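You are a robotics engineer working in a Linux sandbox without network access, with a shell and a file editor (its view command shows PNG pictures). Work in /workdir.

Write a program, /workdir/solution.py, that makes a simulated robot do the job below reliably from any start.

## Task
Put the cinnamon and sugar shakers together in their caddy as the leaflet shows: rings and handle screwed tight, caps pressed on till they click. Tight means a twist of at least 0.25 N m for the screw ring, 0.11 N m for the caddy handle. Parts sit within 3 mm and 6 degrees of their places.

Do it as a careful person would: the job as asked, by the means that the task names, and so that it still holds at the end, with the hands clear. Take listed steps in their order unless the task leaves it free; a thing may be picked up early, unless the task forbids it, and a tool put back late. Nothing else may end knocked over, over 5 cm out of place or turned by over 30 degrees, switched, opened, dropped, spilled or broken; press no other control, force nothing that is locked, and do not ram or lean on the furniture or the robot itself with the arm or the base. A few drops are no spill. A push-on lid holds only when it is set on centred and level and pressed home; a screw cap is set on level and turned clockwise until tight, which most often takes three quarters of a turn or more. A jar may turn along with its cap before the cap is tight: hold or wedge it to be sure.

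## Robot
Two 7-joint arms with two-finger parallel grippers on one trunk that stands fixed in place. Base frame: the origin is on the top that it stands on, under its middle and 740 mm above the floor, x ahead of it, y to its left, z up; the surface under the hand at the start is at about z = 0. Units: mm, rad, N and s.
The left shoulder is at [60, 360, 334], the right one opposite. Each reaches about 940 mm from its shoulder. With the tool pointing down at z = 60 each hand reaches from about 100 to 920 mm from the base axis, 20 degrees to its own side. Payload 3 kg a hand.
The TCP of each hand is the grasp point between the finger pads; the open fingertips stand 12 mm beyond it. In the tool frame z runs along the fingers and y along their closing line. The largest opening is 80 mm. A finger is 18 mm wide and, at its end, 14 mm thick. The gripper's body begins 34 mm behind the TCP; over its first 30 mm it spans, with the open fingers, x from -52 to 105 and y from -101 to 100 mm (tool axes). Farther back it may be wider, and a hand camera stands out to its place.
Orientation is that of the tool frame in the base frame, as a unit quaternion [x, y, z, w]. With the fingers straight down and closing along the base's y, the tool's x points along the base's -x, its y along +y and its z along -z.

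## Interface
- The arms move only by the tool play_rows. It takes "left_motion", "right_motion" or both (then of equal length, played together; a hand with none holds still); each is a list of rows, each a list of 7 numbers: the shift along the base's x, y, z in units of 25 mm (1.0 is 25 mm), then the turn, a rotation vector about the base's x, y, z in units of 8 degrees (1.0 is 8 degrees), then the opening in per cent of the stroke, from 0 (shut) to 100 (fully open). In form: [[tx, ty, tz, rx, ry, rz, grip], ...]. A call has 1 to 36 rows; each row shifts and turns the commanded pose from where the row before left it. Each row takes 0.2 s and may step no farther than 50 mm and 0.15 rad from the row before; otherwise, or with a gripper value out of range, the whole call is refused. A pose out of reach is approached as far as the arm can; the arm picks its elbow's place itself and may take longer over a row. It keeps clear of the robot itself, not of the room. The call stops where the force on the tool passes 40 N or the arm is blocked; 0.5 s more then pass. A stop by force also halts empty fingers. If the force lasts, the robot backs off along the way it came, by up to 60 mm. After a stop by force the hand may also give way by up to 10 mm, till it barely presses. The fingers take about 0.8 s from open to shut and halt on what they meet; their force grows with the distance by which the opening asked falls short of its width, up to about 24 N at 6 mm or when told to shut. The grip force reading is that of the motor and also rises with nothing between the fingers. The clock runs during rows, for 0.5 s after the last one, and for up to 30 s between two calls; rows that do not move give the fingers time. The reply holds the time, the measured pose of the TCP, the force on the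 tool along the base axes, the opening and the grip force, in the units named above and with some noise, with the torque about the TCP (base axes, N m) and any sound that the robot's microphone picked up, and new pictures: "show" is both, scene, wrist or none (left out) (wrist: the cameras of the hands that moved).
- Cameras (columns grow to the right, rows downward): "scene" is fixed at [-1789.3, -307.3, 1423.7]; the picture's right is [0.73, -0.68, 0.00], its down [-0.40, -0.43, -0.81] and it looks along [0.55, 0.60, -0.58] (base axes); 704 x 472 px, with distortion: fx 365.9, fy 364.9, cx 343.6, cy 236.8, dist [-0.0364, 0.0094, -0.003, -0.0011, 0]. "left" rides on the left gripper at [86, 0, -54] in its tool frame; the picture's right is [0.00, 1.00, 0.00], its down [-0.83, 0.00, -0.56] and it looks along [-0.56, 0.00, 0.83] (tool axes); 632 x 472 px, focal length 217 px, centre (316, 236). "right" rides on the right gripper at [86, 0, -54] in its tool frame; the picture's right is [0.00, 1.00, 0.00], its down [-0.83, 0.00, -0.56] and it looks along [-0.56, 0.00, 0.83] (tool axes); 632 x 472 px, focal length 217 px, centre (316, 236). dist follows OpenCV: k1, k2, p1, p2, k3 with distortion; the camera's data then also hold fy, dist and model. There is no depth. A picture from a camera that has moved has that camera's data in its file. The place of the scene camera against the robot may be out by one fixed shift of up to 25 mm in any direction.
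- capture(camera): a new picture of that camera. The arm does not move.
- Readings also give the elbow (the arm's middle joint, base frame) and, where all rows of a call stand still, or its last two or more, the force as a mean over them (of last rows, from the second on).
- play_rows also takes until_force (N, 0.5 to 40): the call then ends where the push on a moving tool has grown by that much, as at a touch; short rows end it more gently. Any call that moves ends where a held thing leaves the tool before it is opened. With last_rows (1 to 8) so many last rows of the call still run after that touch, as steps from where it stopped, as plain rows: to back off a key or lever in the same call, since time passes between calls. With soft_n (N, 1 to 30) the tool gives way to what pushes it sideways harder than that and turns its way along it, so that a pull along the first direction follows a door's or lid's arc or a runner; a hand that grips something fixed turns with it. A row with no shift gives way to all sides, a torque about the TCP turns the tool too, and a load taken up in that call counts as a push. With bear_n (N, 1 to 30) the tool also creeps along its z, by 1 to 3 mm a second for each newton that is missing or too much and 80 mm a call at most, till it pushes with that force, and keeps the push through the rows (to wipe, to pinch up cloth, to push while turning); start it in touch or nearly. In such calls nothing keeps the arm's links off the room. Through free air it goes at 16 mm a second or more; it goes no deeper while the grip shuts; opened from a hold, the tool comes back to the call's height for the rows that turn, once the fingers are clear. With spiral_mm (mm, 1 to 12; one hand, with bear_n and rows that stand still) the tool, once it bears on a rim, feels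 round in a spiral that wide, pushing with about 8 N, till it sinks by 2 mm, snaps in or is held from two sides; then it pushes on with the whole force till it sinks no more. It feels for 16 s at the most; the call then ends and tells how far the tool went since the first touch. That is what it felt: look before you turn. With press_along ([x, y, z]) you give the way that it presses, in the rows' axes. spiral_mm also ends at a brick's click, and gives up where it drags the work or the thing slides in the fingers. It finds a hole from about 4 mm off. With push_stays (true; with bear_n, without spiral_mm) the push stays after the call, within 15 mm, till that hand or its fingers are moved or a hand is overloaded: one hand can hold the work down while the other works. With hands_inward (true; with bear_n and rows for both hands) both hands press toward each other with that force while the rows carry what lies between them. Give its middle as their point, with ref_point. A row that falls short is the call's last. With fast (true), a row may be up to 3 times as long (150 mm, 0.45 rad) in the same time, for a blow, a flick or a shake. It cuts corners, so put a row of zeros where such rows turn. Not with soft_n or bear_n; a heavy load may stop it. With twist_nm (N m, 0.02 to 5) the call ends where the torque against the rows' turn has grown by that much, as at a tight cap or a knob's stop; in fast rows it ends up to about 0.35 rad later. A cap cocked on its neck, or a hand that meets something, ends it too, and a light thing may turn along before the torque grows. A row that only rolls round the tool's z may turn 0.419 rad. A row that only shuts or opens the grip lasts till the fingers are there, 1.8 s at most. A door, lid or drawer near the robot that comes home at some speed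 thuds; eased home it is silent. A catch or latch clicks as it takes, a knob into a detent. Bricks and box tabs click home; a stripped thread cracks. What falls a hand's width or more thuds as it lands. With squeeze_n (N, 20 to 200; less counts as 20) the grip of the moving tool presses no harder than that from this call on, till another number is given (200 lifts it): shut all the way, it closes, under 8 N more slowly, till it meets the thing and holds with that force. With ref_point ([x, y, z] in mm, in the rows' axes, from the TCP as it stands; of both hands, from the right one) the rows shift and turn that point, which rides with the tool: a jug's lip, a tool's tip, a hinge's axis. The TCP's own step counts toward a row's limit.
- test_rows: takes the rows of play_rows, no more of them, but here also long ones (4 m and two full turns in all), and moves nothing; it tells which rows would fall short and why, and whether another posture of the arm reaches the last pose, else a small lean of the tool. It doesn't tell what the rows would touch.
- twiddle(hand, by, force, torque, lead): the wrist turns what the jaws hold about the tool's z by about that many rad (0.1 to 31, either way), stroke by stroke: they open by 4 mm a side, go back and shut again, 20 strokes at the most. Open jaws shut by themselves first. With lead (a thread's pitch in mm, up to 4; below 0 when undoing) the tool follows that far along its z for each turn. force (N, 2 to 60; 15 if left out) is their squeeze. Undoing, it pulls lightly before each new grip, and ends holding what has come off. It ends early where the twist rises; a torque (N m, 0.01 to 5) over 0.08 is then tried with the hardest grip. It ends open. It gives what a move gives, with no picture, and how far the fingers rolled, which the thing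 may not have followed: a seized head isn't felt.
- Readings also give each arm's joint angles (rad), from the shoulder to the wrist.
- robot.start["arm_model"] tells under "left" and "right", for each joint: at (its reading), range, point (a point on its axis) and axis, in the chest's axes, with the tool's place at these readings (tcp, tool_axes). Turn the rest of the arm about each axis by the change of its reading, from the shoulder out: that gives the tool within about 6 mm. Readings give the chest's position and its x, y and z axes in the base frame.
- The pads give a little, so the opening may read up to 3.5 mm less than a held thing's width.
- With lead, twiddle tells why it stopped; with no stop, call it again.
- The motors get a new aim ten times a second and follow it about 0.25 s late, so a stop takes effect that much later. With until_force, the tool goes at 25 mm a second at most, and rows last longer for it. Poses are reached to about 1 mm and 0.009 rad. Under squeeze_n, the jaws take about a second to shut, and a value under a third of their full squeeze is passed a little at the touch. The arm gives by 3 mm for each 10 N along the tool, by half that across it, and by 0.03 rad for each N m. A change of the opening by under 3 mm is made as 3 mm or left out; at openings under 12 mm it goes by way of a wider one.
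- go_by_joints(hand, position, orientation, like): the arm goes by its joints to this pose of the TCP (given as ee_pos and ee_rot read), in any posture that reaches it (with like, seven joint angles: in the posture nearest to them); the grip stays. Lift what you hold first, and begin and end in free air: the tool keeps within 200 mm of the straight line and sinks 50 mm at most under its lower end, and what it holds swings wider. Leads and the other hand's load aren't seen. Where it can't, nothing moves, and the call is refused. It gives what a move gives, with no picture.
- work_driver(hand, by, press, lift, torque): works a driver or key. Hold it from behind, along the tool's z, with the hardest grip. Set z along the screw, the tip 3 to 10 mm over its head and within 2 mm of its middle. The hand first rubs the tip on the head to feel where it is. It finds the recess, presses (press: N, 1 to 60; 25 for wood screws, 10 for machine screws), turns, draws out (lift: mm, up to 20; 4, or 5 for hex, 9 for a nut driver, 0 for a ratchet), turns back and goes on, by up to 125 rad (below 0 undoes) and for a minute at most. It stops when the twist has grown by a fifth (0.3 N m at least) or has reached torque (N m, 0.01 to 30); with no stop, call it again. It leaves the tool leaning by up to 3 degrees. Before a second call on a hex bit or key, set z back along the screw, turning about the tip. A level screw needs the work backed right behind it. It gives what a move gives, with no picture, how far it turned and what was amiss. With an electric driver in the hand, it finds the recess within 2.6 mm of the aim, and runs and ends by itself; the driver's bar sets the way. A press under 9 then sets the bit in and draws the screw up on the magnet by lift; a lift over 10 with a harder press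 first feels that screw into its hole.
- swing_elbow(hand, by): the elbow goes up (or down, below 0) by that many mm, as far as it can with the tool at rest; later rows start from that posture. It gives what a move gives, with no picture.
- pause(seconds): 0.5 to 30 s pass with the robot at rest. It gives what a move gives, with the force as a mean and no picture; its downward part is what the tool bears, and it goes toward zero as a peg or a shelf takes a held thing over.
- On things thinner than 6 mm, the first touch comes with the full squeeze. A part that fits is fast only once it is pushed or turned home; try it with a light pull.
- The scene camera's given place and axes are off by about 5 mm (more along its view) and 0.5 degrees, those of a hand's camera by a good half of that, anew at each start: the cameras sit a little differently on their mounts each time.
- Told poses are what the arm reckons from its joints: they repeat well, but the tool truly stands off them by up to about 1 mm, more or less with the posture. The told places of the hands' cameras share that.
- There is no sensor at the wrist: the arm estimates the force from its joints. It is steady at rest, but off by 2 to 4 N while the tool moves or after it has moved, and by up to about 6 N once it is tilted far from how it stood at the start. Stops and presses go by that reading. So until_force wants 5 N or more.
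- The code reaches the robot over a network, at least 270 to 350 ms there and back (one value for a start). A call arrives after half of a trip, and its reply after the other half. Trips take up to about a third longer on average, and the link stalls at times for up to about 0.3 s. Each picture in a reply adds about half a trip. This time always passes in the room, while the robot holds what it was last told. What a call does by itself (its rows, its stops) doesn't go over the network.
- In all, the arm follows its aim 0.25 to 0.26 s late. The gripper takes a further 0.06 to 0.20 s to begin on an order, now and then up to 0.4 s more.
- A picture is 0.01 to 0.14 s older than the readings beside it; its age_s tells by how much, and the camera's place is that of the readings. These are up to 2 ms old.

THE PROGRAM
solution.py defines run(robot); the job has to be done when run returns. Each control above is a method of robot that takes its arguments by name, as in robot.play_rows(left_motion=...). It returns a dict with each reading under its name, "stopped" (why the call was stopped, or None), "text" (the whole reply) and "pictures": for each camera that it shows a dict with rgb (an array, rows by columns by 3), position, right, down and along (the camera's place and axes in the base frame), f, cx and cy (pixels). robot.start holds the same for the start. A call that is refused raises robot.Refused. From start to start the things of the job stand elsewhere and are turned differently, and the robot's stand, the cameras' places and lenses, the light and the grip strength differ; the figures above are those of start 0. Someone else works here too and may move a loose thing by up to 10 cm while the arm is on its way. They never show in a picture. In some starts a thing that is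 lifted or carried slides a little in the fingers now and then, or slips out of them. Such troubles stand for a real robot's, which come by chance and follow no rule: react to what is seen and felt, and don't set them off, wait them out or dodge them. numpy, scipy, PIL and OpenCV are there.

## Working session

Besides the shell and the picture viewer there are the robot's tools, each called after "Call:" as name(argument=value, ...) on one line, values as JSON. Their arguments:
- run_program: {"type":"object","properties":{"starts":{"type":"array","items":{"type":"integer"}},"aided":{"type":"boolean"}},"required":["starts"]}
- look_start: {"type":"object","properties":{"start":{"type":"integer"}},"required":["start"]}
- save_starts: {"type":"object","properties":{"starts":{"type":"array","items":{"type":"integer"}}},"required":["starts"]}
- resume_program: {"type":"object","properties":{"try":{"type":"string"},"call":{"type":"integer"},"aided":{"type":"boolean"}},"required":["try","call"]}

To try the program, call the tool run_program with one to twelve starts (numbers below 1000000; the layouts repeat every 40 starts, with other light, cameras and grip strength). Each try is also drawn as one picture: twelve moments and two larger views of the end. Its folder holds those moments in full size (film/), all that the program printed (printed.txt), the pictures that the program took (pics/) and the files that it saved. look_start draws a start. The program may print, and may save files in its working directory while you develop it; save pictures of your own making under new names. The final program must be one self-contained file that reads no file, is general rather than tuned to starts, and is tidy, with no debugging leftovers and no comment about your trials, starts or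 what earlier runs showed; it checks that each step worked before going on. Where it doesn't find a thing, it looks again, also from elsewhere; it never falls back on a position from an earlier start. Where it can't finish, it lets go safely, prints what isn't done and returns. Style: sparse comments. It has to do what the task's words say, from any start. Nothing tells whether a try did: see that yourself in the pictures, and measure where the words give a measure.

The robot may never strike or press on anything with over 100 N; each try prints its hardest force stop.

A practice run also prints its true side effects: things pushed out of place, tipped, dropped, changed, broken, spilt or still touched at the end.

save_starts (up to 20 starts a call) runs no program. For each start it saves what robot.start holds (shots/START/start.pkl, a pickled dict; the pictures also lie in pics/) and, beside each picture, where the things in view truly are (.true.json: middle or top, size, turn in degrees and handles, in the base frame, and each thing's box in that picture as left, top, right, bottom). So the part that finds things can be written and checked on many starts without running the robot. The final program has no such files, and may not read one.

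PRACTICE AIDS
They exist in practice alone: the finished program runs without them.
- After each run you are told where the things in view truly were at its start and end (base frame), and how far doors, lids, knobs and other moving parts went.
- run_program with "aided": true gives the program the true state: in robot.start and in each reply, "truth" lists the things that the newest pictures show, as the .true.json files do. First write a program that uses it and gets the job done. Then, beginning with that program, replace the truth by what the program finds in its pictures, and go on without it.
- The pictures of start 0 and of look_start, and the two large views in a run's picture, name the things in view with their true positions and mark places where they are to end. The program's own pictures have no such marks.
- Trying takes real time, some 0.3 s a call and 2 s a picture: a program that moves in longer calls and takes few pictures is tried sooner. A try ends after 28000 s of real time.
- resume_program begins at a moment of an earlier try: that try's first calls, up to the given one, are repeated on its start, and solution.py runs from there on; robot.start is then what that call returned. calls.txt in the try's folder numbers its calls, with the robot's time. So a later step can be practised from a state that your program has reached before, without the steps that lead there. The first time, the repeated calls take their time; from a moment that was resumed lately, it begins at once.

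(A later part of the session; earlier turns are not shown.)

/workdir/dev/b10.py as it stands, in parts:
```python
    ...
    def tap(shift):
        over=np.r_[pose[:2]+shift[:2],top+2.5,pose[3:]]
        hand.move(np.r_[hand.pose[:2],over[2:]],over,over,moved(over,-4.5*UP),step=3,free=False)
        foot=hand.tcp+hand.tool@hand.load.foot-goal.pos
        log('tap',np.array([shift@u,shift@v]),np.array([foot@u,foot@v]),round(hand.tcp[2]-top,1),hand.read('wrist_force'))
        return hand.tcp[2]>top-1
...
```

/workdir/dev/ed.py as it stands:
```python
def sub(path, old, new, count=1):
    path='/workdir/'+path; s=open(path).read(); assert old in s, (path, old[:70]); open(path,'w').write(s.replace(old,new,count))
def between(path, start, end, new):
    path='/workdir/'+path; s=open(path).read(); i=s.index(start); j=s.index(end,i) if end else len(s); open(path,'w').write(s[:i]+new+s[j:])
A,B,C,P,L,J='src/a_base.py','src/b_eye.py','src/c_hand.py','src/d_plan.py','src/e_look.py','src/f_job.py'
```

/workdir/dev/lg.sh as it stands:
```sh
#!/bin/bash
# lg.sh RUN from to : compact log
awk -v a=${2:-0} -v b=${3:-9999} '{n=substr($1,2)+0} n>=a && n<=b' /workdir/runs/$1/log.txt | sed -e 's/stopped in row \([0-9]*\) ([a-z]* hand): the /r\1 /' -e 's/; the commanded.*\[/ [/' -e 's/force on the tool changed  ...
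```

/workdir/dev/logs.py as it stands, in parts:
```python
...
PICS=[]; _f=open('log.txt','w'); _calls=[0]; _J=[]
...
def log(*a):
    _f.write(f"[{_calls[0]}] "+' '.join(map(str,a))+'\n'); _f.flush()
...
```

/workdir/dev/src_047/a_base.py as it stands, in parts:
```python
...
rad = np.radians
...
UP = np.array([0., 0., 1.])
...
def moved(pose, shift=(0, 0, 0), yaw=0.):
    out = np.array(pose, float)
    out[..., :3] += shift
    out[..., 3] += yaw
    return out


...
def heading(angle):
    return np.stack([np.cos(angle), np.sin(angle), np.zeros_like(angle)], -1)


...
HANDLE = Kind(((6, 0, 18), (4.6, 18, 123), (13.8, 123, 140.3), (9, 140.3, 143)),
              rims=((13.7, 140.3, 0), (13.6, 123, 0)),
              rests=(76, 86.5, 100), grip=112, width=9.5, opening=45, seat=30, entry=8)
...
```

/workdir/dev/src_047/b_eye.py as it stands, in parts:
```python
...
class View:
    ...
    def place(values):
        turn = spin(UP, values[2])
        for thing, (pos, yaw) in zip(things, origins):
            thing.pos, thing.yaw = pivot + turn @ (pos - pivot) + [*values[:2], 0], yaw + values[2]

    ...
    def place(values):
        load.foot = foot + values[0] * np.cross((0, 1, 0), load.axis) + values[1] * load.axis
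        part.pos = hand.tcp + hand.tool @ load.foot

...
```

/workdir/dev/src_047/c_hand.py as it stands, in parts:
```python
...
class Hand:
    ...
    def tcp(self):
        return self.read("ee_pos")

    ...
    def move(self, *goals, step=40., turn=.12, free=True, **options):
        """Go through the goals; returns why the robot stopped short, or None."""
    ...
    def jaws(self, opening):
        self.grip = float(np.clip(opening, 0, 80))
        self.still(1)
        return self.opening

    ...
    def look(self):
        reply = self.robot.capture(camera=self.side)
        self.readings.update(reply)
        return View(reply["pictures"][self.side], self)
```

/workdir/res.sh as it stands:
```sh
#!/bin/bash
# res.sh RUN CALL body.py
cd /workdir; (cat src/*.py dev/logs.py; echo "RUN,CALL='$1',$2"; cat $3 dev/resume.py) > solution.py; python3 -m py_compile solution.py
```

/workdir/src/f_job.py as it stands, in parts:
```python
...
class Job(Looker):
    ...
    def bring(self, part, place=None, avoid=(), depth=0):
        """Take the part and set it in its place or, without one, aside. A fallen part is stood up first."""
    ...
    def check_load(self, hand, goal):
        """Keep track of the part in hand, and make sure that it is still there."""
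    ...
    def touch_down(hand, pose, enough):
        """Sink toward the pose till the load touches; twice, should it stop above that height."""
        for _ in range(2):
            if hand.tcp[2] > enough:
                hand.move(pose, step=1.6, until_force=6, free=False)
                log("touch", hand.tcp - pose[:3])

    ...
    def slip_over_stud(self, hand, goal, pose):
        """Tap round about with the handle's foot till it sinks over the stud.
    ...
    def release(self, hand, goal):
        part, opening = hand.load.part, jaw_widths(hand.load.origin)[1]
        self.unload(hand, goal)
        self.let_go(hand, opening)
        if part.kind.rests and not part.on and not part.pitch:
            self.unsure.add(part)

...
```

Call:
resume_program(try="050_start209", call=380, aided=true)

```text
start 209: the program ran to its end; ended at 1026 s after 121 calls; force stops 0; side effects: duo handle is still touched; picture: runs/052_start209/film.png
truly, at the start (base frame, mm): shaker caddy middle [213.0, -22.0, 19.0], turned 16.0 degrees; gold sieve middle [59.0, 210.0, 12.0], turned 153.0 degrees; sugar shaker middle [374.0, 170.0, 41.0], turned -81.0 degrees; silver sieve middle [224.0, -219.0, 12.0], turned 157.0 degrees; screw ring middle [328.0, -167.0, 7.0], turned -62.0 degrees; brown cap middle [355.0, -68.0, 8.0], turned -160.0 degrees; screw ring middle [401.0, 369.0, 7.0], turned 63.0 degrees; caddy handle middle [379.0, 255.0, 77.0], turned 92.0 degrees; leaflet middle [578.0, 101.0, 133.0], turned -91.0 degrees; handle holder middle [379.0, 255.0, 15.0], turned -88.0 degrees
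truly, at the end (base frame, mm): shaker caddy middle [298.0, -3.0, 19.0], turned 39.0 degrees; cinnamon shaker middle [263.0, -32.0, 49.0], turned 35.0 degrees; sugar shaker middle [333.0, 23.0, 49.0], turned 94.0 degrees; screw ring middle [263.0, -32.0, 86.0], turned -66.0 degrees; brown cap middle [263.0, -31.0, 103.0], turned -153.0 degrees; screw ring middle [333.0, 23.0, 86.0], turned 6.0 degrees; white cap middle [333.0, 23.0, 103.0], turned -92.0 degrees; caddy handle middle [301.0, -11.0, 110.0], turned 83.0 degrees; leaflet middle [578.0, 101.0, 133.0], turned -91.0 degrees; handle holder middle [379.0, 255.0, 15.0], turned -88.0 degrees
```

```bash
cd /workdir && grep "seen\|pinpoint \|edge" runs/052_start209/log.txt | sed 's/  */ /g' | cut -c1-150; grep " tap " runs/052_start209/log.txt | sed 's/  */ /g' | awk 'NR<4 || NR>40' | sed 's/\[[^][]*\]$//; s/^\[[0-9]*\] tap //' | paste - - | cut -c1-120
```

```text
[6] pinpoint handle 0.78 [378.79 254.13 5. ]
[12] pinpoint caddy 0.61 [296.69 -4.46 0. ]
[18] seen first [300.3 -1. 149.9] [ 0.3 -0.6 0.3] 40.3 [([298.0, -3.0, 19.0], 0), ([301.0, 0.0, 110.0], 0)]
[29] seen 9 [293.2 -2.1 150.2] [ 0. -1.1 2.5] 40.3 [([298.0, -3.0, 19.0], 0), ([293.0, -2.0, 110.0], 2)]
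[40] seen 19 [302. -5.6 150. ] [ 0.6 -1.5 2.8] 40.0 [([298.0, -3.0, 19.0], 0), ([301.0, -6.0, 110.0], 3)]
[51] seen 29 [293. -2.6 148.1] [ 0.1 -1.1 0.1] 40.7 [([298.0, -3.0, 19.0], 0), ([291.0, -4.0, 108.0], 4)]
[62] seen 39 [302.8 -5.3 149.7] [-1. 0.8 3.2] 40.1 [([298.0, -3.0, 19.0], 0), ([301.0, -7.0, 110.0], 4)]
[100] seen spiral [299.5 -6.1 149.4] [-0.3 -0.5 1.8] 39.7 [([298.0, -3.0, 19.0], 0), ([298.0, -7.0, 110.0], 4)]
[105] edge 8.5
[110] edge 4.5
[115] edge 8.5
[120] edge 7.5
[121] seen end [301.8 -10.1 149.1] [ 0.7 -1.8 2.8] 40.2 [([298.0, -3.0, 19.0], 0), ([301.0, -11.0, 110.0], 2)]
[ 5.38 -2.96] [ 4.79 -3.32] 0.3 	[ 6.21 -1.63] [ 5.27 -1.73] 0.0 
[ 6.59 -0.11] [ 6.32 -0.16] 0.1 	[0. 0.] [-0.51 -0.15] 0.1 
[ 0.83 -0.72] [-0.01 -1.25] 0.0 	[1.04 0.36] [0.17 0.18] 0.0 
[0.21 1.08] [-0.37 0.92] 0.0 	[-0.83 0.72] [-1.98 0.6 ] -2.0 
[-1.04 -0.36] [-2.46 -0.71] -1.8 	[-0.21 -1.08] [-0.85 -1.45] -0.1 
[ 1.66 -1.44] [ 0.11 -1.88] -0.2 	[ 2.16 -0.42] [ 1.17 -0.54] -0.2 
[2.08 0.72] [0.79 0.85] -0.2 	[1.44 1.66] [0.73 1.7 ] -0.4 
[0.42 2.16] [-0.86 2.16] -2.1 	[-0.72 2.08] [-1.63 2.03] -1.9 
[-1.66 1.44] [-1.96 1.33] -1.8 	[-2.16 0.42] [-2.32 0.45] -1.5 
[-2.08 -0.72] [-2.56 -1.2 ] -1.5 	[-1.44 -1.66] [-2.37 -1.98] -1.7 
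[-0.42 -2.16] [-1.25 -1.76] -1.8 	[ 0.72 -2.08] [-0.04 -1.89] -0.2 
[ 2.49 -2.17] [ 1.7 -2.34] -0.3 	[ 3.08 -1.18] [ 2.09 -0.82] -0.2 
[ 3.3 -0.06] [2.57 0.35] -0.4 	[3.12 1.07] [2.08 1.31] -0.5 
[2.57 2.08] [1.81 2.32] -0.4 	[1.7 2.83] [0.08 2.68] -1.9 
[0.63 3.24] [-0.47 3.67] -1.9 	[-0.52 3.26] [-1.16 3.34] -1.6 
[-1.6 2.89] [-1.88 2.44] -1.3 	[-2.49 2.17] [-2.57 1.99] -2.0 
[-3.08 1.18] [-3.05 1.58] -1.8 	[-3.3 0.06] [-3.37 0.31] -1.3 
[-3.12 -1.07] [-3.65 -0.75] -1.6 	[-2.57 -2.08] [-3.57 -1.99] -1.7 
[-1.7 -2.83] [-3.36 -2.97] -1.5 	[-0.63 -3.24] [-1.72 -3.21] -1.9 
[ 0.52 -3.26] [-0.46 -2.98] -0.4 	[ 1.6 -2.89] [ 0.81 -2.64] -0.5 
[9. 0.] [ 8.21 -0.07] -1.7 	[7. 0.] [6.2 0.36] -0.5 
[8. 0.] [7.18 0.31] -0.6 	[8.5 0. ] [7.69 0.39] -0.6 
[9. 0.] [8.19 0.35] -1.2 	[-9. -0.] [-7.96 -0.02] -1.2 
[-7. -0.] [-8.17 0.14] -1.3 	[-6. -0.] [-7.2 -0.83] -1.8 
[-5.5 -0. ] [-6.36 -0.63] -1.3 	[-5. -0.] [-6.5 -0.64] -1.6 
[0. 9.] [-1.2 9.08] -1.1 	[0. 7.] [-0.89 6.27] -0.4 
[0. 8.] [-0.88 7.2 ] -0.6 	[0. 8.5] [-1.31 8.65] -1.7 
[0. 8.] [-0.77 7.63] -0.8 	[-0. -9.] [-0.28 -9.63] -1.9 
[-0. -7.] [-0.71 -7.54] -0.7 	[-0. -8.] [-0.92 -8.54] -1.4 
[-0. -7.5] [-1.06 -8.55] -1.5 	[-0. -7.] [-0.37 -7.3 ] -0.8 
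```

```bash
cd /workdir/dev && python - <<'EOF'
from ed import *
between(J,'    def tap(self','    def release(','''    def slip_over_stud(self, hand, goal, pose):
        """Feel for the stud's middle with the handle's foot; True once that has sunk over it.

        Each touch swings the handle a little in the jaws. So the stud's rim is felt for from the outside,
        with few touches, and afresh after a few misses: by leaning the handle and by shifting it, in turn.
        """
        def bears(place):
            seat = np.r_[place[:2], max(tops[-2:]) - HANDLE.entry + .8, place[3:]]
            over = moved(seat, 12 * UP)
            hand.move(np.r_[hand.pose[:2], over[2], hand.pose[3:]], over, step=5, turn=.04, free=False)
            self.touch_down(hand, seat, seat[2] + 9)
            self.check_load(hand, goal)
            caught = hand.tcp[2] > seat[2] + 2.2
            tops.extend([hand.tcp[2]] if caught else [])
            log("tap", np.round([(place - pose)[4] * HANDLE.grip, (place - pose) @ shift], 1), caught)
            return caught

        def rim(middle, way):
            free = next((reach for reach in range(10, 32, 3) if not bears(middle + reach * way)), -12)
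            return next(filter(bears, middle + np.outer(np.arange(free - .8, -12, -.8), way)), None)

        lean, shift = np.r_[0, 0, 0, 0, 1 / HANDLE.grip], np.r_[heading(pose[3] + np.pi / 2), 0, 0]
        middle, tops = pose, [pose[2] + HANDLE.entry]
        for way, across in [(lean, shift), (shift, lean)] * 4:
            ahead = rim(middle, way)
            behind = None if ahead is None else rim(ahead - 8.5 * way, -way)
            if behind is None:
                break
            middle = (ahead + behind) / 2
            if not all(bears(middle + side * across) for side in (0, 1.3, -1.3)):
                return True
        return False

''')
EOF
cd ..; cat > dev/b11.py <<'EOF'
_slip0=Job.slip_over_stud
def _slip(self,hand,goal,pose):
    rng=np.random.default_rng(1)
    for k in range(8):
        p=pose+np.r_[rng.normal(0,1,2),0,0,rad(rng.uniform(-5,5))*(k%2)]*(k>0)
        n=_calls[0]; ok=_slip0(self,hand,goal,p)
        hand.look(); log('seen',ok,'calls',_calls[0]-n,hand.tcp,np.degrees(hand.pose[4]).round(1),[(t['centre'],t['foot_top_z'][0],t['tilt']) for t in PICS[-1]['truth'] if t['name'] in('caddy handle','shaker caddy')])
        pose=np.r_[pose[:4],hand.pose[4]]
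        if k<7: hand.move(moved(hand.pose,14*UP),step=4,free=False)
    return ok
Job.slip_over_stud=_slip
def _body(self):
    things=self.things; caddy=things['caddy']
    self.bring(things["handle"], self.seat(things["handle"], caddy))
EOF
./res.sh 050_start209 380 dev/b11.py; cat > dev/taps.sh <<'EOF'
#!/bin/bash
grep " tap \|seen\|SLIP_OVER" /workdir/runs/$1/log.txt | sed 's/  */ /g; s/\[ /[/g; s/ \]/]/g' | awk '/ tap /{gsub(/True/,"X");gsub(/False/,"o"); printf "%s,%s%s ", $3,$4,$5; next} /seen/{print "\n" $0; next} {printf "> "} END{print ""}' | tr -d '[]' | cut -c1-${2:-330}
EOF
chmod +x dev/taps.sh
```

```text
(no output)
```

Call:
resume_program(try="050_start209", call=380, aided=true)

```text
start 209: the program ran to its end; ended at 1777 s after 513 calls; force stops 0; side effects: none; picture: runs/053_start209/film.png
truly, at the start (base frame, mm): shaker caddy middle [213.0, -22.0, 19.0], turned 16.0 degrees; gold sieve middle [59.0, 210.0, 12.0], turned 153.0 degrees; sugar shaker middle [374.0, 170.0, 41.0], turned -81.0 degrees; silver sieve middle [224.0, -219.0, 12.0], turned 157.0 degrees; screw ring middle [328.0, -167.0, 7.0], turned -62.0 degrees; brown cap middle [355.0, -68.0, 8.0], turned -160.0 degrees; screw ring middle [401.0, 369.0, 7.0], turned 63.0 degrees; caddy handle middle [379.0, 255.0, 77.0], turned 92.0 degrees; leaflet middle [578.0, 101.0, 133.0], turned -91.0 degrees; handle holder middle [379.0, 255.0, 15.0], turned -88.0 degrees
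truly, at the end (base frame, mm): shaker caddy middle [295.0, -8.0, 19.0], turned 37.0 degrees; cinnamon shaker middle [259.0, -35.0, 49.0], turned 33.0 degrees; sugar shaker middle [331.0, 18.0, 49.0], turned 92.0 degrees; screw ring middle [259.0, -35.0, 86.0], turned -68.0 degrees; brown cap middle [259.0, -35.0, 103.0], turned -154.0 degrees; screw ring middle [331.0, 18.0, 86.0], turned 4.0 degrees; white cap middle [331.0, 18.0, 103.0], turned -94.0 degrees; caddy handle middle [295.0, -8.0, 102.0], turned 74.0 degrees; leaflet middle [623.0, -780.0, 133.0], turned -90.0 degrees
The shakers stand assembled in their caddy.
```

```bash
cd /workdir && dev/taps.sh 053_start209
```

```text
> 10.,0.o 9.2,0.o 8.4,0.o 7.6,0.X -10.9,0.X -13.9,0.o -13.1,0.o -12.3,0.o -11.5,0.X -2.,0.X -2.,1.3X -2.,-1.3o 
39 seen True calls 25 296.7 -5.9 142.6 -1.0 (297.0, -5.0, 19.0, 0.0, 0), (297.0, -5.0, 102.0, 30.0, 0)
> 10.,0.X 13.,0.o 12.2,0.o 11.4,0.o 10.6,0.o 9.8,0.o 9.,0.o 8.2,0.o 7.4,0.X -11.1,0.X -14.1,0.o -13.3,0.o -12.5,0.o -11.7,0.o -10.9,0.o -10.1,0.o -9.3,0.o -8.5,0.o -7.7,0.o -6.9,0.o -6.1,0.X 0.6,0.X 0.6,1.3X 0.6,-1.3X 0.6,10.o 0.6,9.2o 0.6,8.4o 0.6,7.6o 0.6,6.8X 0.6,-11.7X 0.6,-14.7o 0.6,-13.9o 0.6,-13.1o 0.6,-12.3o 0.6,-11.5o 0
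153 seen True calls 113 296.6 -7. 142.9 -0.7 (296.0, -7.0, 19.0, 0.0, 0), (296.0, -7.0, 103.0, 31.0, 1)
> 10.,0.o 9.2,0.o 8.4,0.o 7.6,0.o 6.8,0.o 6.,0.o 5.2,0.o 4.4,0.X -14.1,0.X -17.1,0.o -16.3,0.o -15.5,0.o -14.7,0.o -13.9,0.o -13.1,0.X -4.4,0.X -4.4,1.3X -4.4,-1.3o 
191 seen True calls 37 296.8 -5.6 143.1 -2.9 (296.0, -7.0, 19.0, 0.0, 0), (296.0, -6.0, 102.0, 31.0, 1)
> 10.,0.o 9.2,0.o 8.4,0.o 7.6,0.o 6.8,0.o 6.,0.o 5.2,0.o 4.4,0.X -14.1,0.o -13.3,0.o -12.5,0.X -4.1,0.X -4.1,1.3X -4.1,-1.3o 
221 seen True calls 29 296.5 -6.3 142.6 -5.0 (296.0, -7.0, 20.0, 0.0, 0), (296.0, -7.0, 102.0, 31.0, 0)
> 10.,0.X 13.,0.o 12.2,0.o 11.4,0.o 10.6,0.o 9.8,0.o 9.,0.X -9.5,0.X -12.5,0.o -11.7,0.o -10.9,0.o -10.1,0.o -9.3,0.o -8.5,0.o -7.7,0.o -6.9,0.o -6.1,0.o -5.3,0.X 1.8,0.X 1.8,1.3X 1.8,-1.3X 1.8,10.o 1.8,9.2o 1.8,8.4o 1.8,7.6o 1.8,6.8X 1.8,-11.7X 1.8,-14.7o 1.8,-13.9o 1.8,-13.1o 1.8,-12.3X 1.8,-2.7o 
287 seen True calls 65 296.4 -7.9 142.5 -4.2 (295.0, -9.0, 20.0, 0.0, 1), (296.0, -8.0, 103.0, 31.0, 1)
> 10.,0.X 13.,0.X 16.,0.o 15.2,0.o 14.4,0.o 13.6,0.o 12.8,0.o 12.,0.X -6.5,0.X -9.5,0.o -8.7,0.o -7.9,0.o -7.1,0.o -6.3,0.o -5.5,0.o -4.7,0.X 3.6,0.X 3.6,1.3X 3.6,-1.3o 
327 seen True calls 39 297.3 -6.3 142.2 -3.3 (295.0, -8.0, 20.0, 0.0, 1), (296.0, -7.0, 103.0, 31.0, 1)
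> 10.,0.o 9.2,0.o 8.4,0.o 7.6,0.X -10.9,0.X -13.9,0.o -13.1,0.o -12.3,0.o -11.5,0.o -10.7,0.X -1.5,0.X -1.5,1.3X -1.5,-1.3X -1.5,10.o -1.5,9.2o -1.5,8.4o -1.5,7.6o -1.5,6.8X -1.5,-11.7o -1.5,-10.9X -1.5,-2.o 
371 seen True calls 43 296.4 -6.9 141.4 -4.1 (296.0, -8.0, 19.0, 0.0, 0), (296.0, -7.0, 102.0, 30.0, 0)
> 10.,0.o 9.2,0.o 8.4,0.o 7.6,0.o 6.8,0.o 6.,0.X -12.5,0.X -15.5,0.o -14.7,0.o -13.9,0.o -13.1,0.o -12.3,0.o -11.5,0.X -2.8,0.X -2.8,1.3X -2.8,-1.3X -2.8,10.o -2.8,9.2o -2.8,8.4o -2.8,7.6o -2.8,6.8X -2.8,-11.7X -2.8,-14.7o -2.8,-13.9o -2.8,-13.1o -2.8,-12.3X -2.8,-2.7X -1.5,-2.7X -4.1,-2.7X 7.2,-2.7o 6.4,-2.7o 5.6,-2.7o 4.8,-2.7
507 seen True calls 135 297.5 -6.1 141.7 -6.4 (295.0, -8.0, 20.0, 0.0, 1), (296.0, -7.0, 103.0, 31.0, 1)
```

```bash
cd /workdir/dev && python - <<'EOF'
from ed import *
sub(J,'range(10, 32, 3)','range(11, 32, 2)')
sub(J,'ahead - 8.5 * way','ahead - 9 * way')
sub(J,'HANDLE.entry + .8','HANDLE.entry + 1.7')
sub(J,'over = moved(seat, 12 * UP)','over = moved(seat, 11 * UP)')
sub(J,'seat[2] + 9)','seat[2] + 8)')
sub(J,'hand.tcp[2] > seat[2] + 2.2','hand.tcp[2] > seat[2] + 1.6')
EOF
cd ..; sed -i 's/range(8)/range(6)/; s/k<7/k<5/' dev/b11.py; ./res.sh 047_start198 396 dev/b11.py
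```

```text
(no output)
```

Call:
resume_program(try="047_start198", call=396, aided=true)

```text
start 198: the program ran to its end; ended at 1341 s after 272 calls; force stops 0; side effects: none; picture: runs/054_start198/film.png
truly, at the start (base frame, mm): shaker caddy middle [304.0, 68.0, 19.0], turned 70.0 degrees; cinnamon shaker middle [403.0, -217.0, 41.0], turned -54.0 degrees; gold sieve middle [184.0, -243.0, 12.0], turned -21.0 degrees; sugar shaker middle [132.0, -18.0, 41.0], turned -125.0 degrees; silver sieve middle [397.0, -92.0, 12.0], turned 59.0 degrees; screw ring middle [275.0, -126.0, 7.0], turned -175.0 degrees; brown cap middle [439.0, -392.0, 8.0], turned -93.0 degrees; screw ring middle [435.0, 154.0, 7.0], turned 119.0 degrees; white cap middle [418.0, 54.0, 8.0], turned 13.0 degrees; caddy handle middle [170.0, 221.0, 77.0], turned 65.0 degrees; leaflet middle [597.0, -170.0, 133.0], turned -85.0 degrees; candied cherry middle [373.0, -595.0, 14.0], turned 20.0 degrees; candied cherry middle [317.0, -598.0, 14.0], turned -1.0 degrees; candied orange middle [374.0, -663.0, 12.0], turned -15.0 degrees; fruit dish middle [317.0, -630.0, 6.0], turned -90.0 degrees; candied pumpkin strip middle [319.0, -662.0, 11.0], turned 9.0 degrees
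truly, at the end (base frame, mm): shaker caddy middle [341.0, 22.0, 19.0], turned 119.0 degrees; cinnamon shaker middle [363.0, -17.0, 49.0], turned 132.0 degrees; sugar shaker middle [320.0, 61.0, 49.0], turned 79.0 degrees; screw ring middle [320.0, 61.0, 86.0], turned -162.0 degrees; brown cap middle [363.0, -16.0, 103.0], turned -41.0 degrees; screw ring middle [363.0, -17.0, 86.0], turned 102.0 degrees; white cap middle [320.0, 61.0, 103.0], turned 9.0 degrees; caddy handle middle [341.0, 22.0, 102.0], turned 72.0 degrees; leaflet middle [623.0, -880.0, 133.0], turned -90.0 degrees; candied orange middle [374.0, -663.0, 12.0], turned -15.0 degrees; candied pumpkin strip middle [319.0, -662.0, 11.0], turned 9.0 degrees; candied cherry middle [373.0, -595.0, 14.0], turned 20.0 degrees
The shakers stand assembled in their caddy.
```

```bash
cd /workdir && dev/taps.sh 054_start198 | sed 's/-\?[0-9.]*,-\?[0-9.]*o \(-\?[0-9.]*,-\?[0-9.]*o \)\+/.. /g'; ./res.sh 050_start207 427 dev/b11.py
```

```text
> .. 7.8,0.X .. -9.8,0.X -1.,0.X -1.,1.3X -1.,-1.3o 
42 seen True calls 25 340.7 21. 140. 44.5 (341.0, 22.0, 19.0, 0.0, 0), (341.0, 22.0, 104.0, 32.0, 1)
> 11.,0.o 10.2,0.X .. -8.2,0.X 1.,0.X 1.,1.3X 1.,-1.3o 
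60 seen True calls 17 339.1 22.3 139.3 44.2 (341.0, 22.0, 19.0, 0.0, 0), (340.0, 23.0, 103.0, 31.0, 2)
> 11.,0.X .. 10.6,0.X -9.4,0.o -8.6,0.X 1.,0.X 1.,1.3X 1.,-1.3X .. 1.,7.8X 1.,-12.2X .. 1.,-11.X 1.,-1.6X 2.3,-1.6o 
108 seen True calls 47 340. 21.7 139.2 45.4 (341.0, 22.0, 19.0, 0.0, 0), (340.0, 22.0, 103.0, 32.0, 1)
> .. 9.4,0.X .. -6.6,0.X 1.4,0.X 1.4,1.3X 1.4,-1.3o 
134 seen True calls 25 341. 21.3 138.9 46.5 (341.0, 22.0, 19.0, 0.0, 0), (341.0, 22.0, 103.0, 32.0, 0)
> .. 8.6,0.X .. -2.6,0.X 3.,0.X 3.,1.3X 3.,-1.3X .. 3.,7.X .. 3.,-9.8X 3.,-1.4X 4.3,-1.4X 1.7,-1.4X 14.,-1.4X 16.,-1.4X 18.,-1.4o 17.2,-1.
224 seen True calls 89 340. 21.2 138.7 50.5 (341.0, 22.0, 19.0, 0.0, 0), (340.0, 22.0, 103.0, 31.0, 1)
> 11.,0.X .. 6.6,0.X -13.4,0.X .. -11.4,0.X -2.4,0.X -2.4,1.3X -2.4,-1.3o 
266 seen True calls 41 341.3 21. 138.5 48.3 (341.0, 22.0, 19.0, 0.0, 0), (341.0, 22.0, 103.0, 31.0, 0)
```

Call:
resume_program(try="050_start207", call=427, aided=true)

```text
start 207: the program ran to its end; ended at 1379 s after 281 calls; force stops 0; side effects: none; picture: runs/055_start207/film.png
truly, at the start (base frame, mm): shaker caddy middle [359.0, 146.0, 19.0], turned 174.0 degrees; gold sieve middle [225.0, -19.0, 12.0], turned 161.0 degrees; sugar shaker middle [455.0, 245.0, 41.0], turned -15.0 degrees; silver sieve middle [417.0, -66.0, 12.0], turned -75.0 degrees; screw ring middle [99.0, -85.0, 7.0], turned -1.0 degrees; brown cap middle [150.0, -185.0, 8.0], turned -99.0 degrees; screw ring middle [316.0, -107.0, 7.0], turned -107.0 degrees; white cap middle [210.0, 243.0, 8.0], turned -22.0 degrees; caddy handle middle [414.0, 329.0, 77.0], turned 60.0 degrees; leaflet middle [575.0, -21.0, 133.0], turned -92.0 degrees; handle holder middle [414.0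, 329.0, 15.0], turned -120.0 degrees
truly, at the end (base frame, mm): shaker caddy middle [341.0, 60.0, 19.0], turned -139.0 degrees; cinnamon shaker middle [375.0, 90.0, 49.0], turned -6.0 degrees; sugar shaker middle [308.0, 30.0, 49.0], turned 166.0 degrees; silver sieve middle [308.0, 30.0, 95.0], turned 122.0 degrees; screw ring middle [375.0, 90.0, 86.0], turned 7.0 degrees; brown cap middle [375.0, 90.0, 103.0], turned -138.0 degrees; screw ring middle [308.0, 30.0, 86.0], turned -103.0 degrees; white cap middle [308.0, 30.0, 103.0], turned -145.0 degrees; caddy handle middle [341.0, 60.0, 102.0], turned 53.0 degrees; leaflet middle [623.0, -730.0, 133.0], turned -90.0 degrees
The shakers stand assembled in their caddy.
```

```bash
cd /workdir && dev/taps.sh 055_start207 900 | sed 's/-\?[0-9.]*,-\?[0-9.]*o \(-\?[0-9.]*,-\?[0-9.]*o \)\+/.. /g' | cut -c1-260
```

```text
> .. 7.,0.X -13.,0.X .. 6.6,0.X 6.8,0.o 
86 seen True calls 72 340.5 58.8 143.6 3.5 (341.0, 60.0, 19.0, 0.0, 0), (344.0, 62.0, 103.0, 30.0, 6)
> 11.,0.X 13.,0.X 15.,0.X 17.,0.X 19.,0.X 21.,0.X .. 21.4,0.X .. 3.,0.X 12.2,0.X 12.2,1.3X 12.2,-1.3o 
117 seen True calls 30 339.5 58.5 144. 9.0 (341.0, 60.0, 19.0, 0.0, 0), (340.0, 59.0, 103.0, 31.0, 1)
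> .. 8.6,0.X .. -8.2,0.X 0.2,0.X 0.2,1.3X 0.2,-1.3o 
143 seen True calls 25 339.9 58.7 143.1 9.1 (341.0, 60.0, 19.0, 0.0, 0), (340.0, 59.0, 103.0, 31.0, 1)
> .. 8.6,0.X -11.4,0.X .. -6.2,0.X 1.2,0.X 1.2,1.3X 1.2,-1.3X .. 1.2,8.6X .. 1.2,-9.8X 1.2,-0.6X 2.5,-0.6o 
199 seen True calls 55 340.3 57.8 143.4 10.7 (341.0, 60.0, 19.0, 0.0, 0), (341.0, 59.0, 104.0, 32.0, 1)
> .. 8.6,0.X -11.4,0.X .. -8.6,0.X 0.,0.X 0.,1.3X 0.,-1.3o 
231 seen True calls 31 339.6 57.8 143.9 10.7 (341.0, 60.0, 19.0, 0.0, 0), (340.0, 59.0, 104.0, 32.0, 1)
> 11.,0.X 13.,0.X .. 13.4,0.X -6.6,0.X .. -4.6,0.X 4.4,0.X 4.4,1.3X 4.4,-1.3X .. 4.4,9.4X 4.4,-10.6o 4.4,-9.8X 4.4,-0.2o 
275 seen True calls 43 340.5 58.8 142.5 12.0 (341.0, 60.0, 19.0, 0.0, 0), (341.0, 59.0, 103.0, 31.0, 1)
```

```bash
cd /workdir && dev/taps.sh 055_start207 900 | head -1; dev/lg.sh 055_start207 20 45 | grep "touch \[" | grep -v play | sed 's/touch//' | paste - - - -; dev/taps.sh 054_start198 900 | sed -n 9p; dev/lg.sh 054_start198 134 175 | grep "touch \[" | grep -v play | sed 's/touch//' | paste - - - -
```

```text
> 11.,0.o 10.2,0.o 9.4,0.o 8.6,0.o 7.8,0.o 7.,0.X -13.,0.X -15.,0.o -14.2,0.o -13.4,0.o -12.6,0.o -11.8,0.o -11.,0.o -10.2,0.o -9.4,0.o -8.6,0.o -7.8,0.o -7.,0.o -6.2,0.o -5.4,0.o -4.6,0.o -3.8,0.o -3.,0.o -2.2,0.o -1.4,0.o -0.6,0.o 0.2,0.o 1.,0.o 1.8,0.o 2.6,0.o 3.4,0.o 4.2,0.o 5.,0.o 5.8,0.o 6.6,0.X 6.8,0.o 
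[20]  [0.07 0.54 1.1 ]	[22]  [-0.33 0.14 1.1 ]	[24]  [-0.03 -0.06 0.4 ]	[26]  [-0.13 0.44 6.2 ]
[28]  [ 0.17 -0.06 6.2 ]	[30]  [ 0.37 -0.16 -0.2 ]	[32]  [ 0.37 -0.26 -0.4 ]	[34]  [ 0.17 -0.06 0.2 ]
[36]  [ 0.07 -0.76 0. ]	[38]  [ 0.17 0.14 -0.4 ]	[40]  [-0.33 -0.46 -0.1 ]	[42]  [ 0.37 -0.16 -0.8 ]
[44]  [ 0.27 -0.56 -1. ]			
> 11.,0.o 10.2,0.o 9.4,0.o 8.6,0.X -11.4,0.o -10.6,0.o -9.8,0.o -9.,0.o -8.2,0.o -7.4,0.o -6.6,0.o -5.8,0.o -5.,0.o -4.2,0.o -3.4,0.o -2.6,0.X 3.,0.X 3.,1.3X 3.,-1.3X 3.,11.o 3.,10.2o 3.,9.4o 3.,8.6o 3.,7.8o 3.,7.X 3.,-13.o 3.,-12.2o 3.,-11.4o 3.,-10.6o 3.,-9.8X 3.,-1.4X 4.3,-1.4X 1.7,-1.4X 14.,-1.4X 16.,-1.4X 18.,-1.4o 17.2,-1.4X -2.8,-1.4X -4.8,-1.4o -4.,-1.4o -3.2,-1.4o -2.4,-1.4o -1.6,-1.4X 7.8,-1.4o 
[137]  [-0.16 0.15 -0.6 ]	[139]  [-0.36 0.35 -1. ]	[141]  [ 0.44 0.35 -0.8 ]	[143]  [ 0.24 -0.25 6.1 ]
[145]  [ 0.44 -0.35 -0.2 ]	[147]  [-0.16 0.25 -0. ]	[149]  [ 0.34 0.05 -0.1 ]	[151]  [ 0.14 -0.05 -0.7 ]
[153]  [ 0.44 -0.35 -0.1 ]	[155]  [ 0.24 0.35 -0.4 ]	[157]  [ 0.44 0.15 -0.5 ]	[159]  [ 0.64 0.25 -1.4 ]
[161]  [ 0.44 0.15 -1.9 ]	[163]  [ 0.54 -0.05 -1.2 ]	[165]  [ 0.54 0.05 -1. ]	[167]  [-0.26 0.15 6.2 ]
[169]  [-0.16 -0.05 6. ]	[171]  [0.84 0.32 6. ]	[173]  [-0.26 -0.42 6.3 ]	[175]  [-0.62 0.52 -0.2 ]
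```

```bash
cd /workdir/dev && python - <<'EOF'
from ed import *
between(J,'        def rim(middle, way):','    def release(','''        def rim(middle, way):
            free = next((reach for reach in range(11, 32, 2) if not bears(middle + reach * way)), -12)
            return next((reach for reach in range(free - 2, -12, -2) if bears(middle + reach * way)), None)

        lean, shift = np.r_[0, 0, 0, 0, 1 / HANDLE.grip], np.r_[heading(pose[3] + np.pi / 2), 0, 0]
        middle, tops = pose, [pose[2] + HANDLE.entry]
        for way, across in [(lean, shift), (shift, lean)] * 4:
            ahead = rim(middle, way)
            behind = None if ahead is None else rim(middle + (ahead - 8) * way, -way)
            if behind is None:
                break
            middle = middle + (ahead - (8 + behind) / 2) * way
            log("chord", 8 + behind)
            if 4 < behind < 12 and not all(bears(middle + side * across) for side in (0, -1.3, 1.3)):
                return True
        return False

''')
EOF
cd ..; sed -i 's/range(6)/range(10)/; s/k<5/k<9/' dev/b11.py; ./res.sh 050_start207 427 dev/b11.py
```

```text
(no output)
```

Call:
resume_program(try="050_start207", call=427, aided=true)

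```text
start 207: the program ran to its end; ended at 1181 s after 177 calls; force stops 0; side effects: none; picture: runs/056_start207/film.png
truly, at the start (base frame, mm): shaker caddy middle [359.0, 146.0, 19.0], turned 174.0 degrees; gold sieve middle [225.0, -19.0, 12.0], turned 161.0 degrees; sugar shaker middle [455.0, 245.0, 41.0], turned -15.0 degrees; silver sieve middle [417.0, -66.0, 12.0], turned -75.0 degrees; screw ring middle [99.0, -85.0, 7.0], turned -1.0 degrees; brown cap middle [150.0, -185.0, 8.0], turned -99.0 degrees; screw ring middle [316.0, -107.0, 7.0], turned -107.0 degrees; white cap middle [210.0, 243.0, 8.0], turned -22.0 degrees; caddy handle middle [414.0, 329.0, 77.0], turned 60.0 degrees; leaflet middle [575.0, -21.0, 133.0], turned -92.0 degrees; handle holder middle [414.0, 329.0, 15.0], turned -120.0 degrees
truly, at the end (base frame, mm): shaker caddy middle [341.0, 60.0, 19.0], turned -139.0 degrees; cinnamon shaker middle [374.0, 90.0, 49.0], turned -7.0 degrees; sugar shaker middle [307.0, 31.0, 49.0], turned 167.0 degrees; screw ring middle [374.0, 90.0, 86.0], turned 6.0 degrees; brown cap middle [375.0, 90.0, 103.0], turned -139.0 degrees; screw ring middle [307.0, 31.0, 86.0], turned -102.0 degrees; white cap middle [307.0, 31.0, 103.0], turned -144.0 degrees; caddy handle middle [341.0, 60.0, 102.0], turned 52.0 degrees; leaflet middle [623.0, -730.0, 133.0], turned -90.0 degrees
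The shakers stand assembled in their caddy.
```

```bash
cd /workdir && dev/taps.sh 056_start207 400 | sed 's/,0\.\([oX]\)/\1/g; s/\.\([oX,]\)/\1/g'
```

```text
> 11o 9o 7X -12o -10X -1.5o 
27 seen True calls 13 340. 58.6 143.9 -0.8 (341.0, 60.0, 19.0, 0.0, 0), (340.0, 59.0, 103.0, 31.0, 1)
> 11o 9X -10X -12o -10o -8X 0.5X 0.5,-1.3o 
45 seen True calls 17 339.1 58.9 143.8 -1.3 (341.0, 60.0, 19.0, 0.0, 0), (339.0, 59.0, 103.0, 31.0, 2)
> 11o 9o 7X -12o -10X -1.5X -1.5,-1.3o 
61 seen True calls 15 340.1 58. 143.7 -2.0 (342.0, 60.0, 19.0, 0.0, 0), (340.0, 58.0, 103.0, 31.0, 2)
> 11o 9o 7X -12o -10X -1.5o 
75 seen True calls 13 339.8 58.5 143.8 -2.4 (341.0, 60.0, 19.0, 0.0, 0), (340.0, 59.0, 103.0, 32.0, 2)
> 11o 9o 7X -12o -10X -1.5X -1.5,-1.3o 
91 seen True calls 15 339.8 57. 144.2 -3.2 (341.0, 60.0, 19.0, 0.0, 0), (340.0, 58.0, 104.0, 32.0, 2)
> 11X 13X 15o 13X -6X -8o -6X 3.5o 
109 seen True calls 17 340.7 58.9 143.6 -2.4 (341.0, 60.0, 19.0, 0.0, 0), (341.0, 59.0, 103.0, 32.0, 1)
> 11o 9o 7X -12o -10X -1.5o 
123 seen True calls 13 338.8 58.6 143. -3.1 (341.0, 60.0, 19.0, 0.0, 0), (339.0, 59.0, 103.0, 31.0, 2)
> 11o 9o 7X -12o -10X -1.5X -1.5,-1.3o 
139 seen True calls 15 340. 59. 143. 0.9 (341.0, 60.0, 19.0, 0.0, 0), (340.0, 59.0, 103.0, 31.0, 1)
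> 11o 9o 7X -12X -14o -12o -10X -1.5o 
157 seen True calls 17 337.8 56. 143.3 0.1 (341.0, 60.0, 19.0, 0.0, 0), (339.0, 57.0, 103.0, 31.0, 3)
> 11o 9o 7X -12o -10X -1.5o 
171 seen True calls 13 339.8 59. 143.3 4.1 (341.0, 60.0, 19.0, 0.0, 0), (340.0, 60.0, 103.0, 32.0, 1)
```

```bash
cd /workdir && ./res.sh 050_start209 380 dev/b11.py
```

```text
(no output)
```

Call:
resume_program(try="050_start209", call=380, aided=true)

```text
start 209: the program ran to its end; ended at 1179 s after 217 calls; force stops 0; side effects: none; picture: runs/057_start209/film.png
truly, at the start (base frame, mm): shaker caddy middle [213.0, -22.0, 19.0], turned 16.0 degrees; gold sieve middle [59.0, 210.0, 12.0], turned 153.0 degrees; sugar shaker middle [374.0, 170.0, 41.0], turned -81.0 degrees; silver sieve middle [224.0, -219.0, 12.0], turned 157.0 degrees; screw ring middle [328.0, -167.0, 7.0], turned -62.0 degrees; brown cap middle [355.0, -68.0, 8.0], turned -160.0 degrees; screw ring middle [401.0, 369.0, 7.0], turned 63.0 degrees; caddy handle middle [379.0, 255.0, 77.0], turned 92.0 degrees; leaflet middle [578.0, 101.0, 133.0], turned -91.0 degrees; handle holder middle [379.0, 255.0, 15.0], turned -88.0 degrees
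truly, at the end (base frame, mm): shaker caddy middle [298.0, -3.0, 19.0], turned 39.0 degrees; cinnamon shaker middle [262.0, -31.0, 49.0], turned 39.0 degrees; sugar shaker middle [333.0, 24.0, 49.0], turned 94.0 degrees; screw ring middle [262.0, -31.0, 86.0], turned -62.0 degrees; brown cap middle [262.0, -31.0, 103.0], turned -149.0 degrees; screw ring middle [333.0, 24.0, 86.0], turned 5.0 degrees; white cap middle [334.0, 24.0, 103.0], turned -93.0 degrees; caddy handle middle [298.0, -3.0, 102.0], turned 74.0 degrees; leaflet middle [623.0, -780.0, 133.0], turned -90.0 degrees
The shakers stand assembled in their caddy.
```

```bash
cd /workdir && ./res.sh 047_start198 396 dev/b11.py
```

```text
(no output)
```

Call:
resume_program(try="047_start198", call=396, aided=true)

```text
start 198: the program ran to its end; ended at 1314 s after 264 calls; force stops 0; side effects: none; picture: runs/058_start198/film.png
truly, at the start (base frame, mm): shaker caddy middle [304.0, 68.0, 19.0], turned 70.0 degrees; cinnamon shaker middle [403.0, -217.0, 41.0], turned -54.0 degrees; gold sieve middle [184.0, -243.0, 12.0], turned -21.0 degrees; sugar shaker middle [132.0, -18.0, 41.0], turned -125.0 degrees; silver sieve middle [397.0, -92.0, 12.0], turned 59.0 degrees; screw ring middle [275.0, -126.0, 7.0], turned -175.0 degrees; brown cap middle [439.0, -392.0, 8.0], turned -93.0 degrees; screw ring middle [435.0, 154.0, 7.0], turned 119.0 degrees; white cap middle [418.0, 54.0, 8.0], turned 13.0 degrees; caddy handle middle [170.0, 221.0, 77.0], turned 65.0 degrees; leaflet middle [597.0, -170.0, 133.0], turned -85.0 degrees; candied cherry middle [373.0, -595.0, 14.0], turned 20.0 degrees; candied cherry middle [317.0, -598.0, 14.0], turned -1.0 degrees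; candied orange middle [374.0, -663.0, 12.0], turned -15.0 degrees; fruit dish middle [317.0, -630.0, 6.0], turned -90.0 degrees; candied pumpkin strip middle [319.0, -662.0, 11.0], turned 9.0 degrees
truly, at the end (base frame, mm): shaker caddy middle [341.0, 22.0, 19.0], turned 119.0 degrees; cinnamon shaker middle [363.0, -16.0, 49.0], turned 132.0 degrees; sugar shaker middle [319.0, 61.0, 49.0], turned 78.0 degrees; screw ring middle [319.0, 61.0, 86.0], turned -163.0 degrees; brown cap middle [363.0, -16.0, 103.0], turned -41.0 degrees; screw ring middle [363.0, -16.0, 86.0], turned 102.0 degrees; white cap middle [319.0, 61.0, 103.0], turned 8.0 degrees; caddy handle middle [341.0, 22.0, 102.0], turned 73.0 degrees; leaflet middle [623.0, -880.0, 133.0], turned -90.0 degrees; candied orange middle [374.0, -663.0, 12.0], turned -15.0 degrees; candied pumpkin strip middle [319.0, -662.0, 11.0], turned 9.0 degrees; candied cherry middle [373.0, -595.0, 14.0], turned 20.0 degrees
The shakers stand assembled in their caddy.
```

```bash
cd /workdir && for r in 057_start209 058_start198; do dev/taps.sh $r 400 | sed 's/,0\.\([oX]\)/\1/g; s/\.\([oX,]\)/\1/g; s/\.0//g; s/.*seen//' | paste - - | cut -c1-230; done
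```

```text
> 11o 9o 7X -12o -10X -1.5o 	 True calls 13 295.4 -5.4 143.9 -0.8 (298, -3, 19, 0, 0), (297, -4, 103, 31, 1)
> 11X 13o 11o 9X -10X -12o -10o -8X 0.5X 0.5,-1.3X 0.5,1.3X 0.5,11o 0.5,9o 0.5,7X 0.5,-12o 0.5,-10X 0.5,-1.5X -0.8,-1.5o 	 True calls 37 295.7 -5.9 143.1 -1.9 (298, -3, 19, 0, 0), (297, -4, 103, 31, 1)
> 11o 9o 7X -12X -14o -12o -10X -1.5X -1.5,-1.3o 	 True calls 19 296.7 -5.4 142.7 -2.7 (298, -3, 19, 0, 0), (298, -4, 103, 31, 1)
> 11o 9o 7X -12o -10X -1.5o 	 True calls 13 295.8 -5.6 142.9 -3.1 (298, -3, 19, 0, 0), (297, -4, 103, 31, 1)
> 11o 9o 7X -12o -10X -1.5o 	 True calls 13 295.1 -5.3 143.2 -3.9 (298, -3, 19, 0, 0), (296, -4, 103, 31, 1)
> 11X 13o 11X -8X -10o -8o -6X 2.5o 	 True calls 17 296.8 -5. 143.3 -3.6 (298, -3, 19, 0, 0), (298, -4, 103, 32, 1)
> 11o 9o 7X -12o -10X -1.5o 	 True calls 13 294.8 -5.8 143.5 -4.3 (298, -3, 19, 0, 0), (296, -4, 103, 31, 2)
> 11o 9o 7o 5X -14o -12X -3.5X -3.5,-1.3X -3.5,1.3X -3.5,11o -3.5,9o -3.5,7X -3.5,-12o -3.5,-10o -3.5,-8X -3.5,-0.5o 	 True calls 33 295.6 -4.6 142.8 -1.3 (298, -3, 19, 0, 0), (297, -4, 103, 31, 1)
> 11o 9o 7X -12X -14o -12o -10X -1.5o 	 True calls 17 293.4 -7.5 143.5 -2.1 (298, -3, 19, 0, 0), (295, -5, 103, 31, 2)
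> 11o 9o 7X -12o -10X -1.5o 	 True calls 13 295.8 -5.4 143.5 1.9 (298, -3, 19, 0, 0), (297, -4, 103, 32, 1)
	
> 11o 9o 7X -12o -10X -1.5X -1.5,-1.3o 	 True calls 15 340.2 22.4 139.6 44.2 (341, 22, 19, 0, 0), (340, 23, 103, 32, 1)
> 11o 9X -10o -8X 0.5X 0.5,-1.3o 	 True calls 13 339.1 23.1 139.7 43.7 (341, 22, 19, 0, 0), (340, 24, 104, 31, 2)
> 11o 9X -10o -8X 0.5X 0.5,-1.3X 0.5,1.3X 0.5,11o 0.5,9o 0.5,7X 0.5,-12o 0.5,-10X 0.5,-1.5X -0.8,-1.5X 1.8,-1.5o 	 True calls 31 339.4 22.9 139.3 44.6 (341, 22, 19, 0, 0), (340, 23, 103, 31, 2)
> 11o 9X -10o -8X 0.5X 0.5,-1.3o 	 True calls 13 340.4 22. 139.3 45.3 (341, 22, 19, 0, 0), (340, 23, 104, 32, 1)
> 11o 9X -10X -12o -10X -0.5X -0.5,-1.3o 	 True calls 15 339.1 22.5 138.7 45 (341, 22, 19, 0, 0), (340, 23, 103, 31, 2)
> 11X 13o 11X -8o -6o -4X 3.5X 3.5,-1.3X 3.5,1.3X 3.5,11o 3.5,9o 3.5,7o 3.5,5X 3.5,-14o 3.5,-12X 3.5,-3.5X 2.2,-3.5X 4.8,-3.5o 	 True calls 37 339.2 20.8 138.7 46.5 (341, 22, 19, 0, 0), (339, 22, 103, 32, 1)
> 11o 9X -10o -8X 0.5o 	 True calls 11 340.4 22.7 138.7 46.8 (341, 22, 19, 0, 0), (341, 23, 103, 31, 1)
> 11o 9o 7X -12X -14o -12X -2.5X -2.5,-1.3X -2.5,1.3X -2.5,11o -2.5,9o -2.5,7o -2.5,5X -2.5,-14o -2.5,-12X -2.5,-3.5X -3.8,-3.5X -1.2,-3.5X 8.5,-3.5o 6.5,-3.5X -12.5,-3.5o -10.5,-3.5X -2,-3.5X -2,-4.8X -2,-2.2o 	 True calls 51 339
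> 11X 13o 11o 9X -10o -8X 0.5X 0.5,-1.3X 0.5,1.3X 0.5,11X 0.5,13o 0.5,11X 0.5,-8o 0.5,-6X 0.5,2.5o 	 True calls 31 340.1 22.6 138.2 50.8 (341, 22, 19, 0, 0), (340, 23, 103, 31, 1)
> 11o 9o 7X -12X -14o -12X -2.5o 	 True calls 15 340.5 23. 138.4 54.2 (341, 22, 19, 0, 0), (340, 24, 103, 31, 1)
	
```

```bash
cd /workdir && cat mk.sh && ./mk.sh log && wc -l solution.py src/*.py && ls
```

```text
#!/bin/bash
# mk.sh aid | log | final
cd /workdir
case $1 in aid) X="dev/aid.py dev/logs.py";; log) X="dev/logs.py";; *) X="";; esac
cat src/*.py $X > solution.py; [ -z "$X" ] && sed -i "/^ *log(/d" solution.py; true && python3 -m py_compile solution.py
  2227 solution.py
   381 src/a_base.py
   448 src/b_eye.py
   138 src/c_hand.py
   480 src/d_plan.py
   231 src/e_look.py
   475 src/f_job.py
  4380 total
__pycache__
dev
mk.sh
pics
res.sh
runs
shots
solution.py
src
start0
tab.py
```

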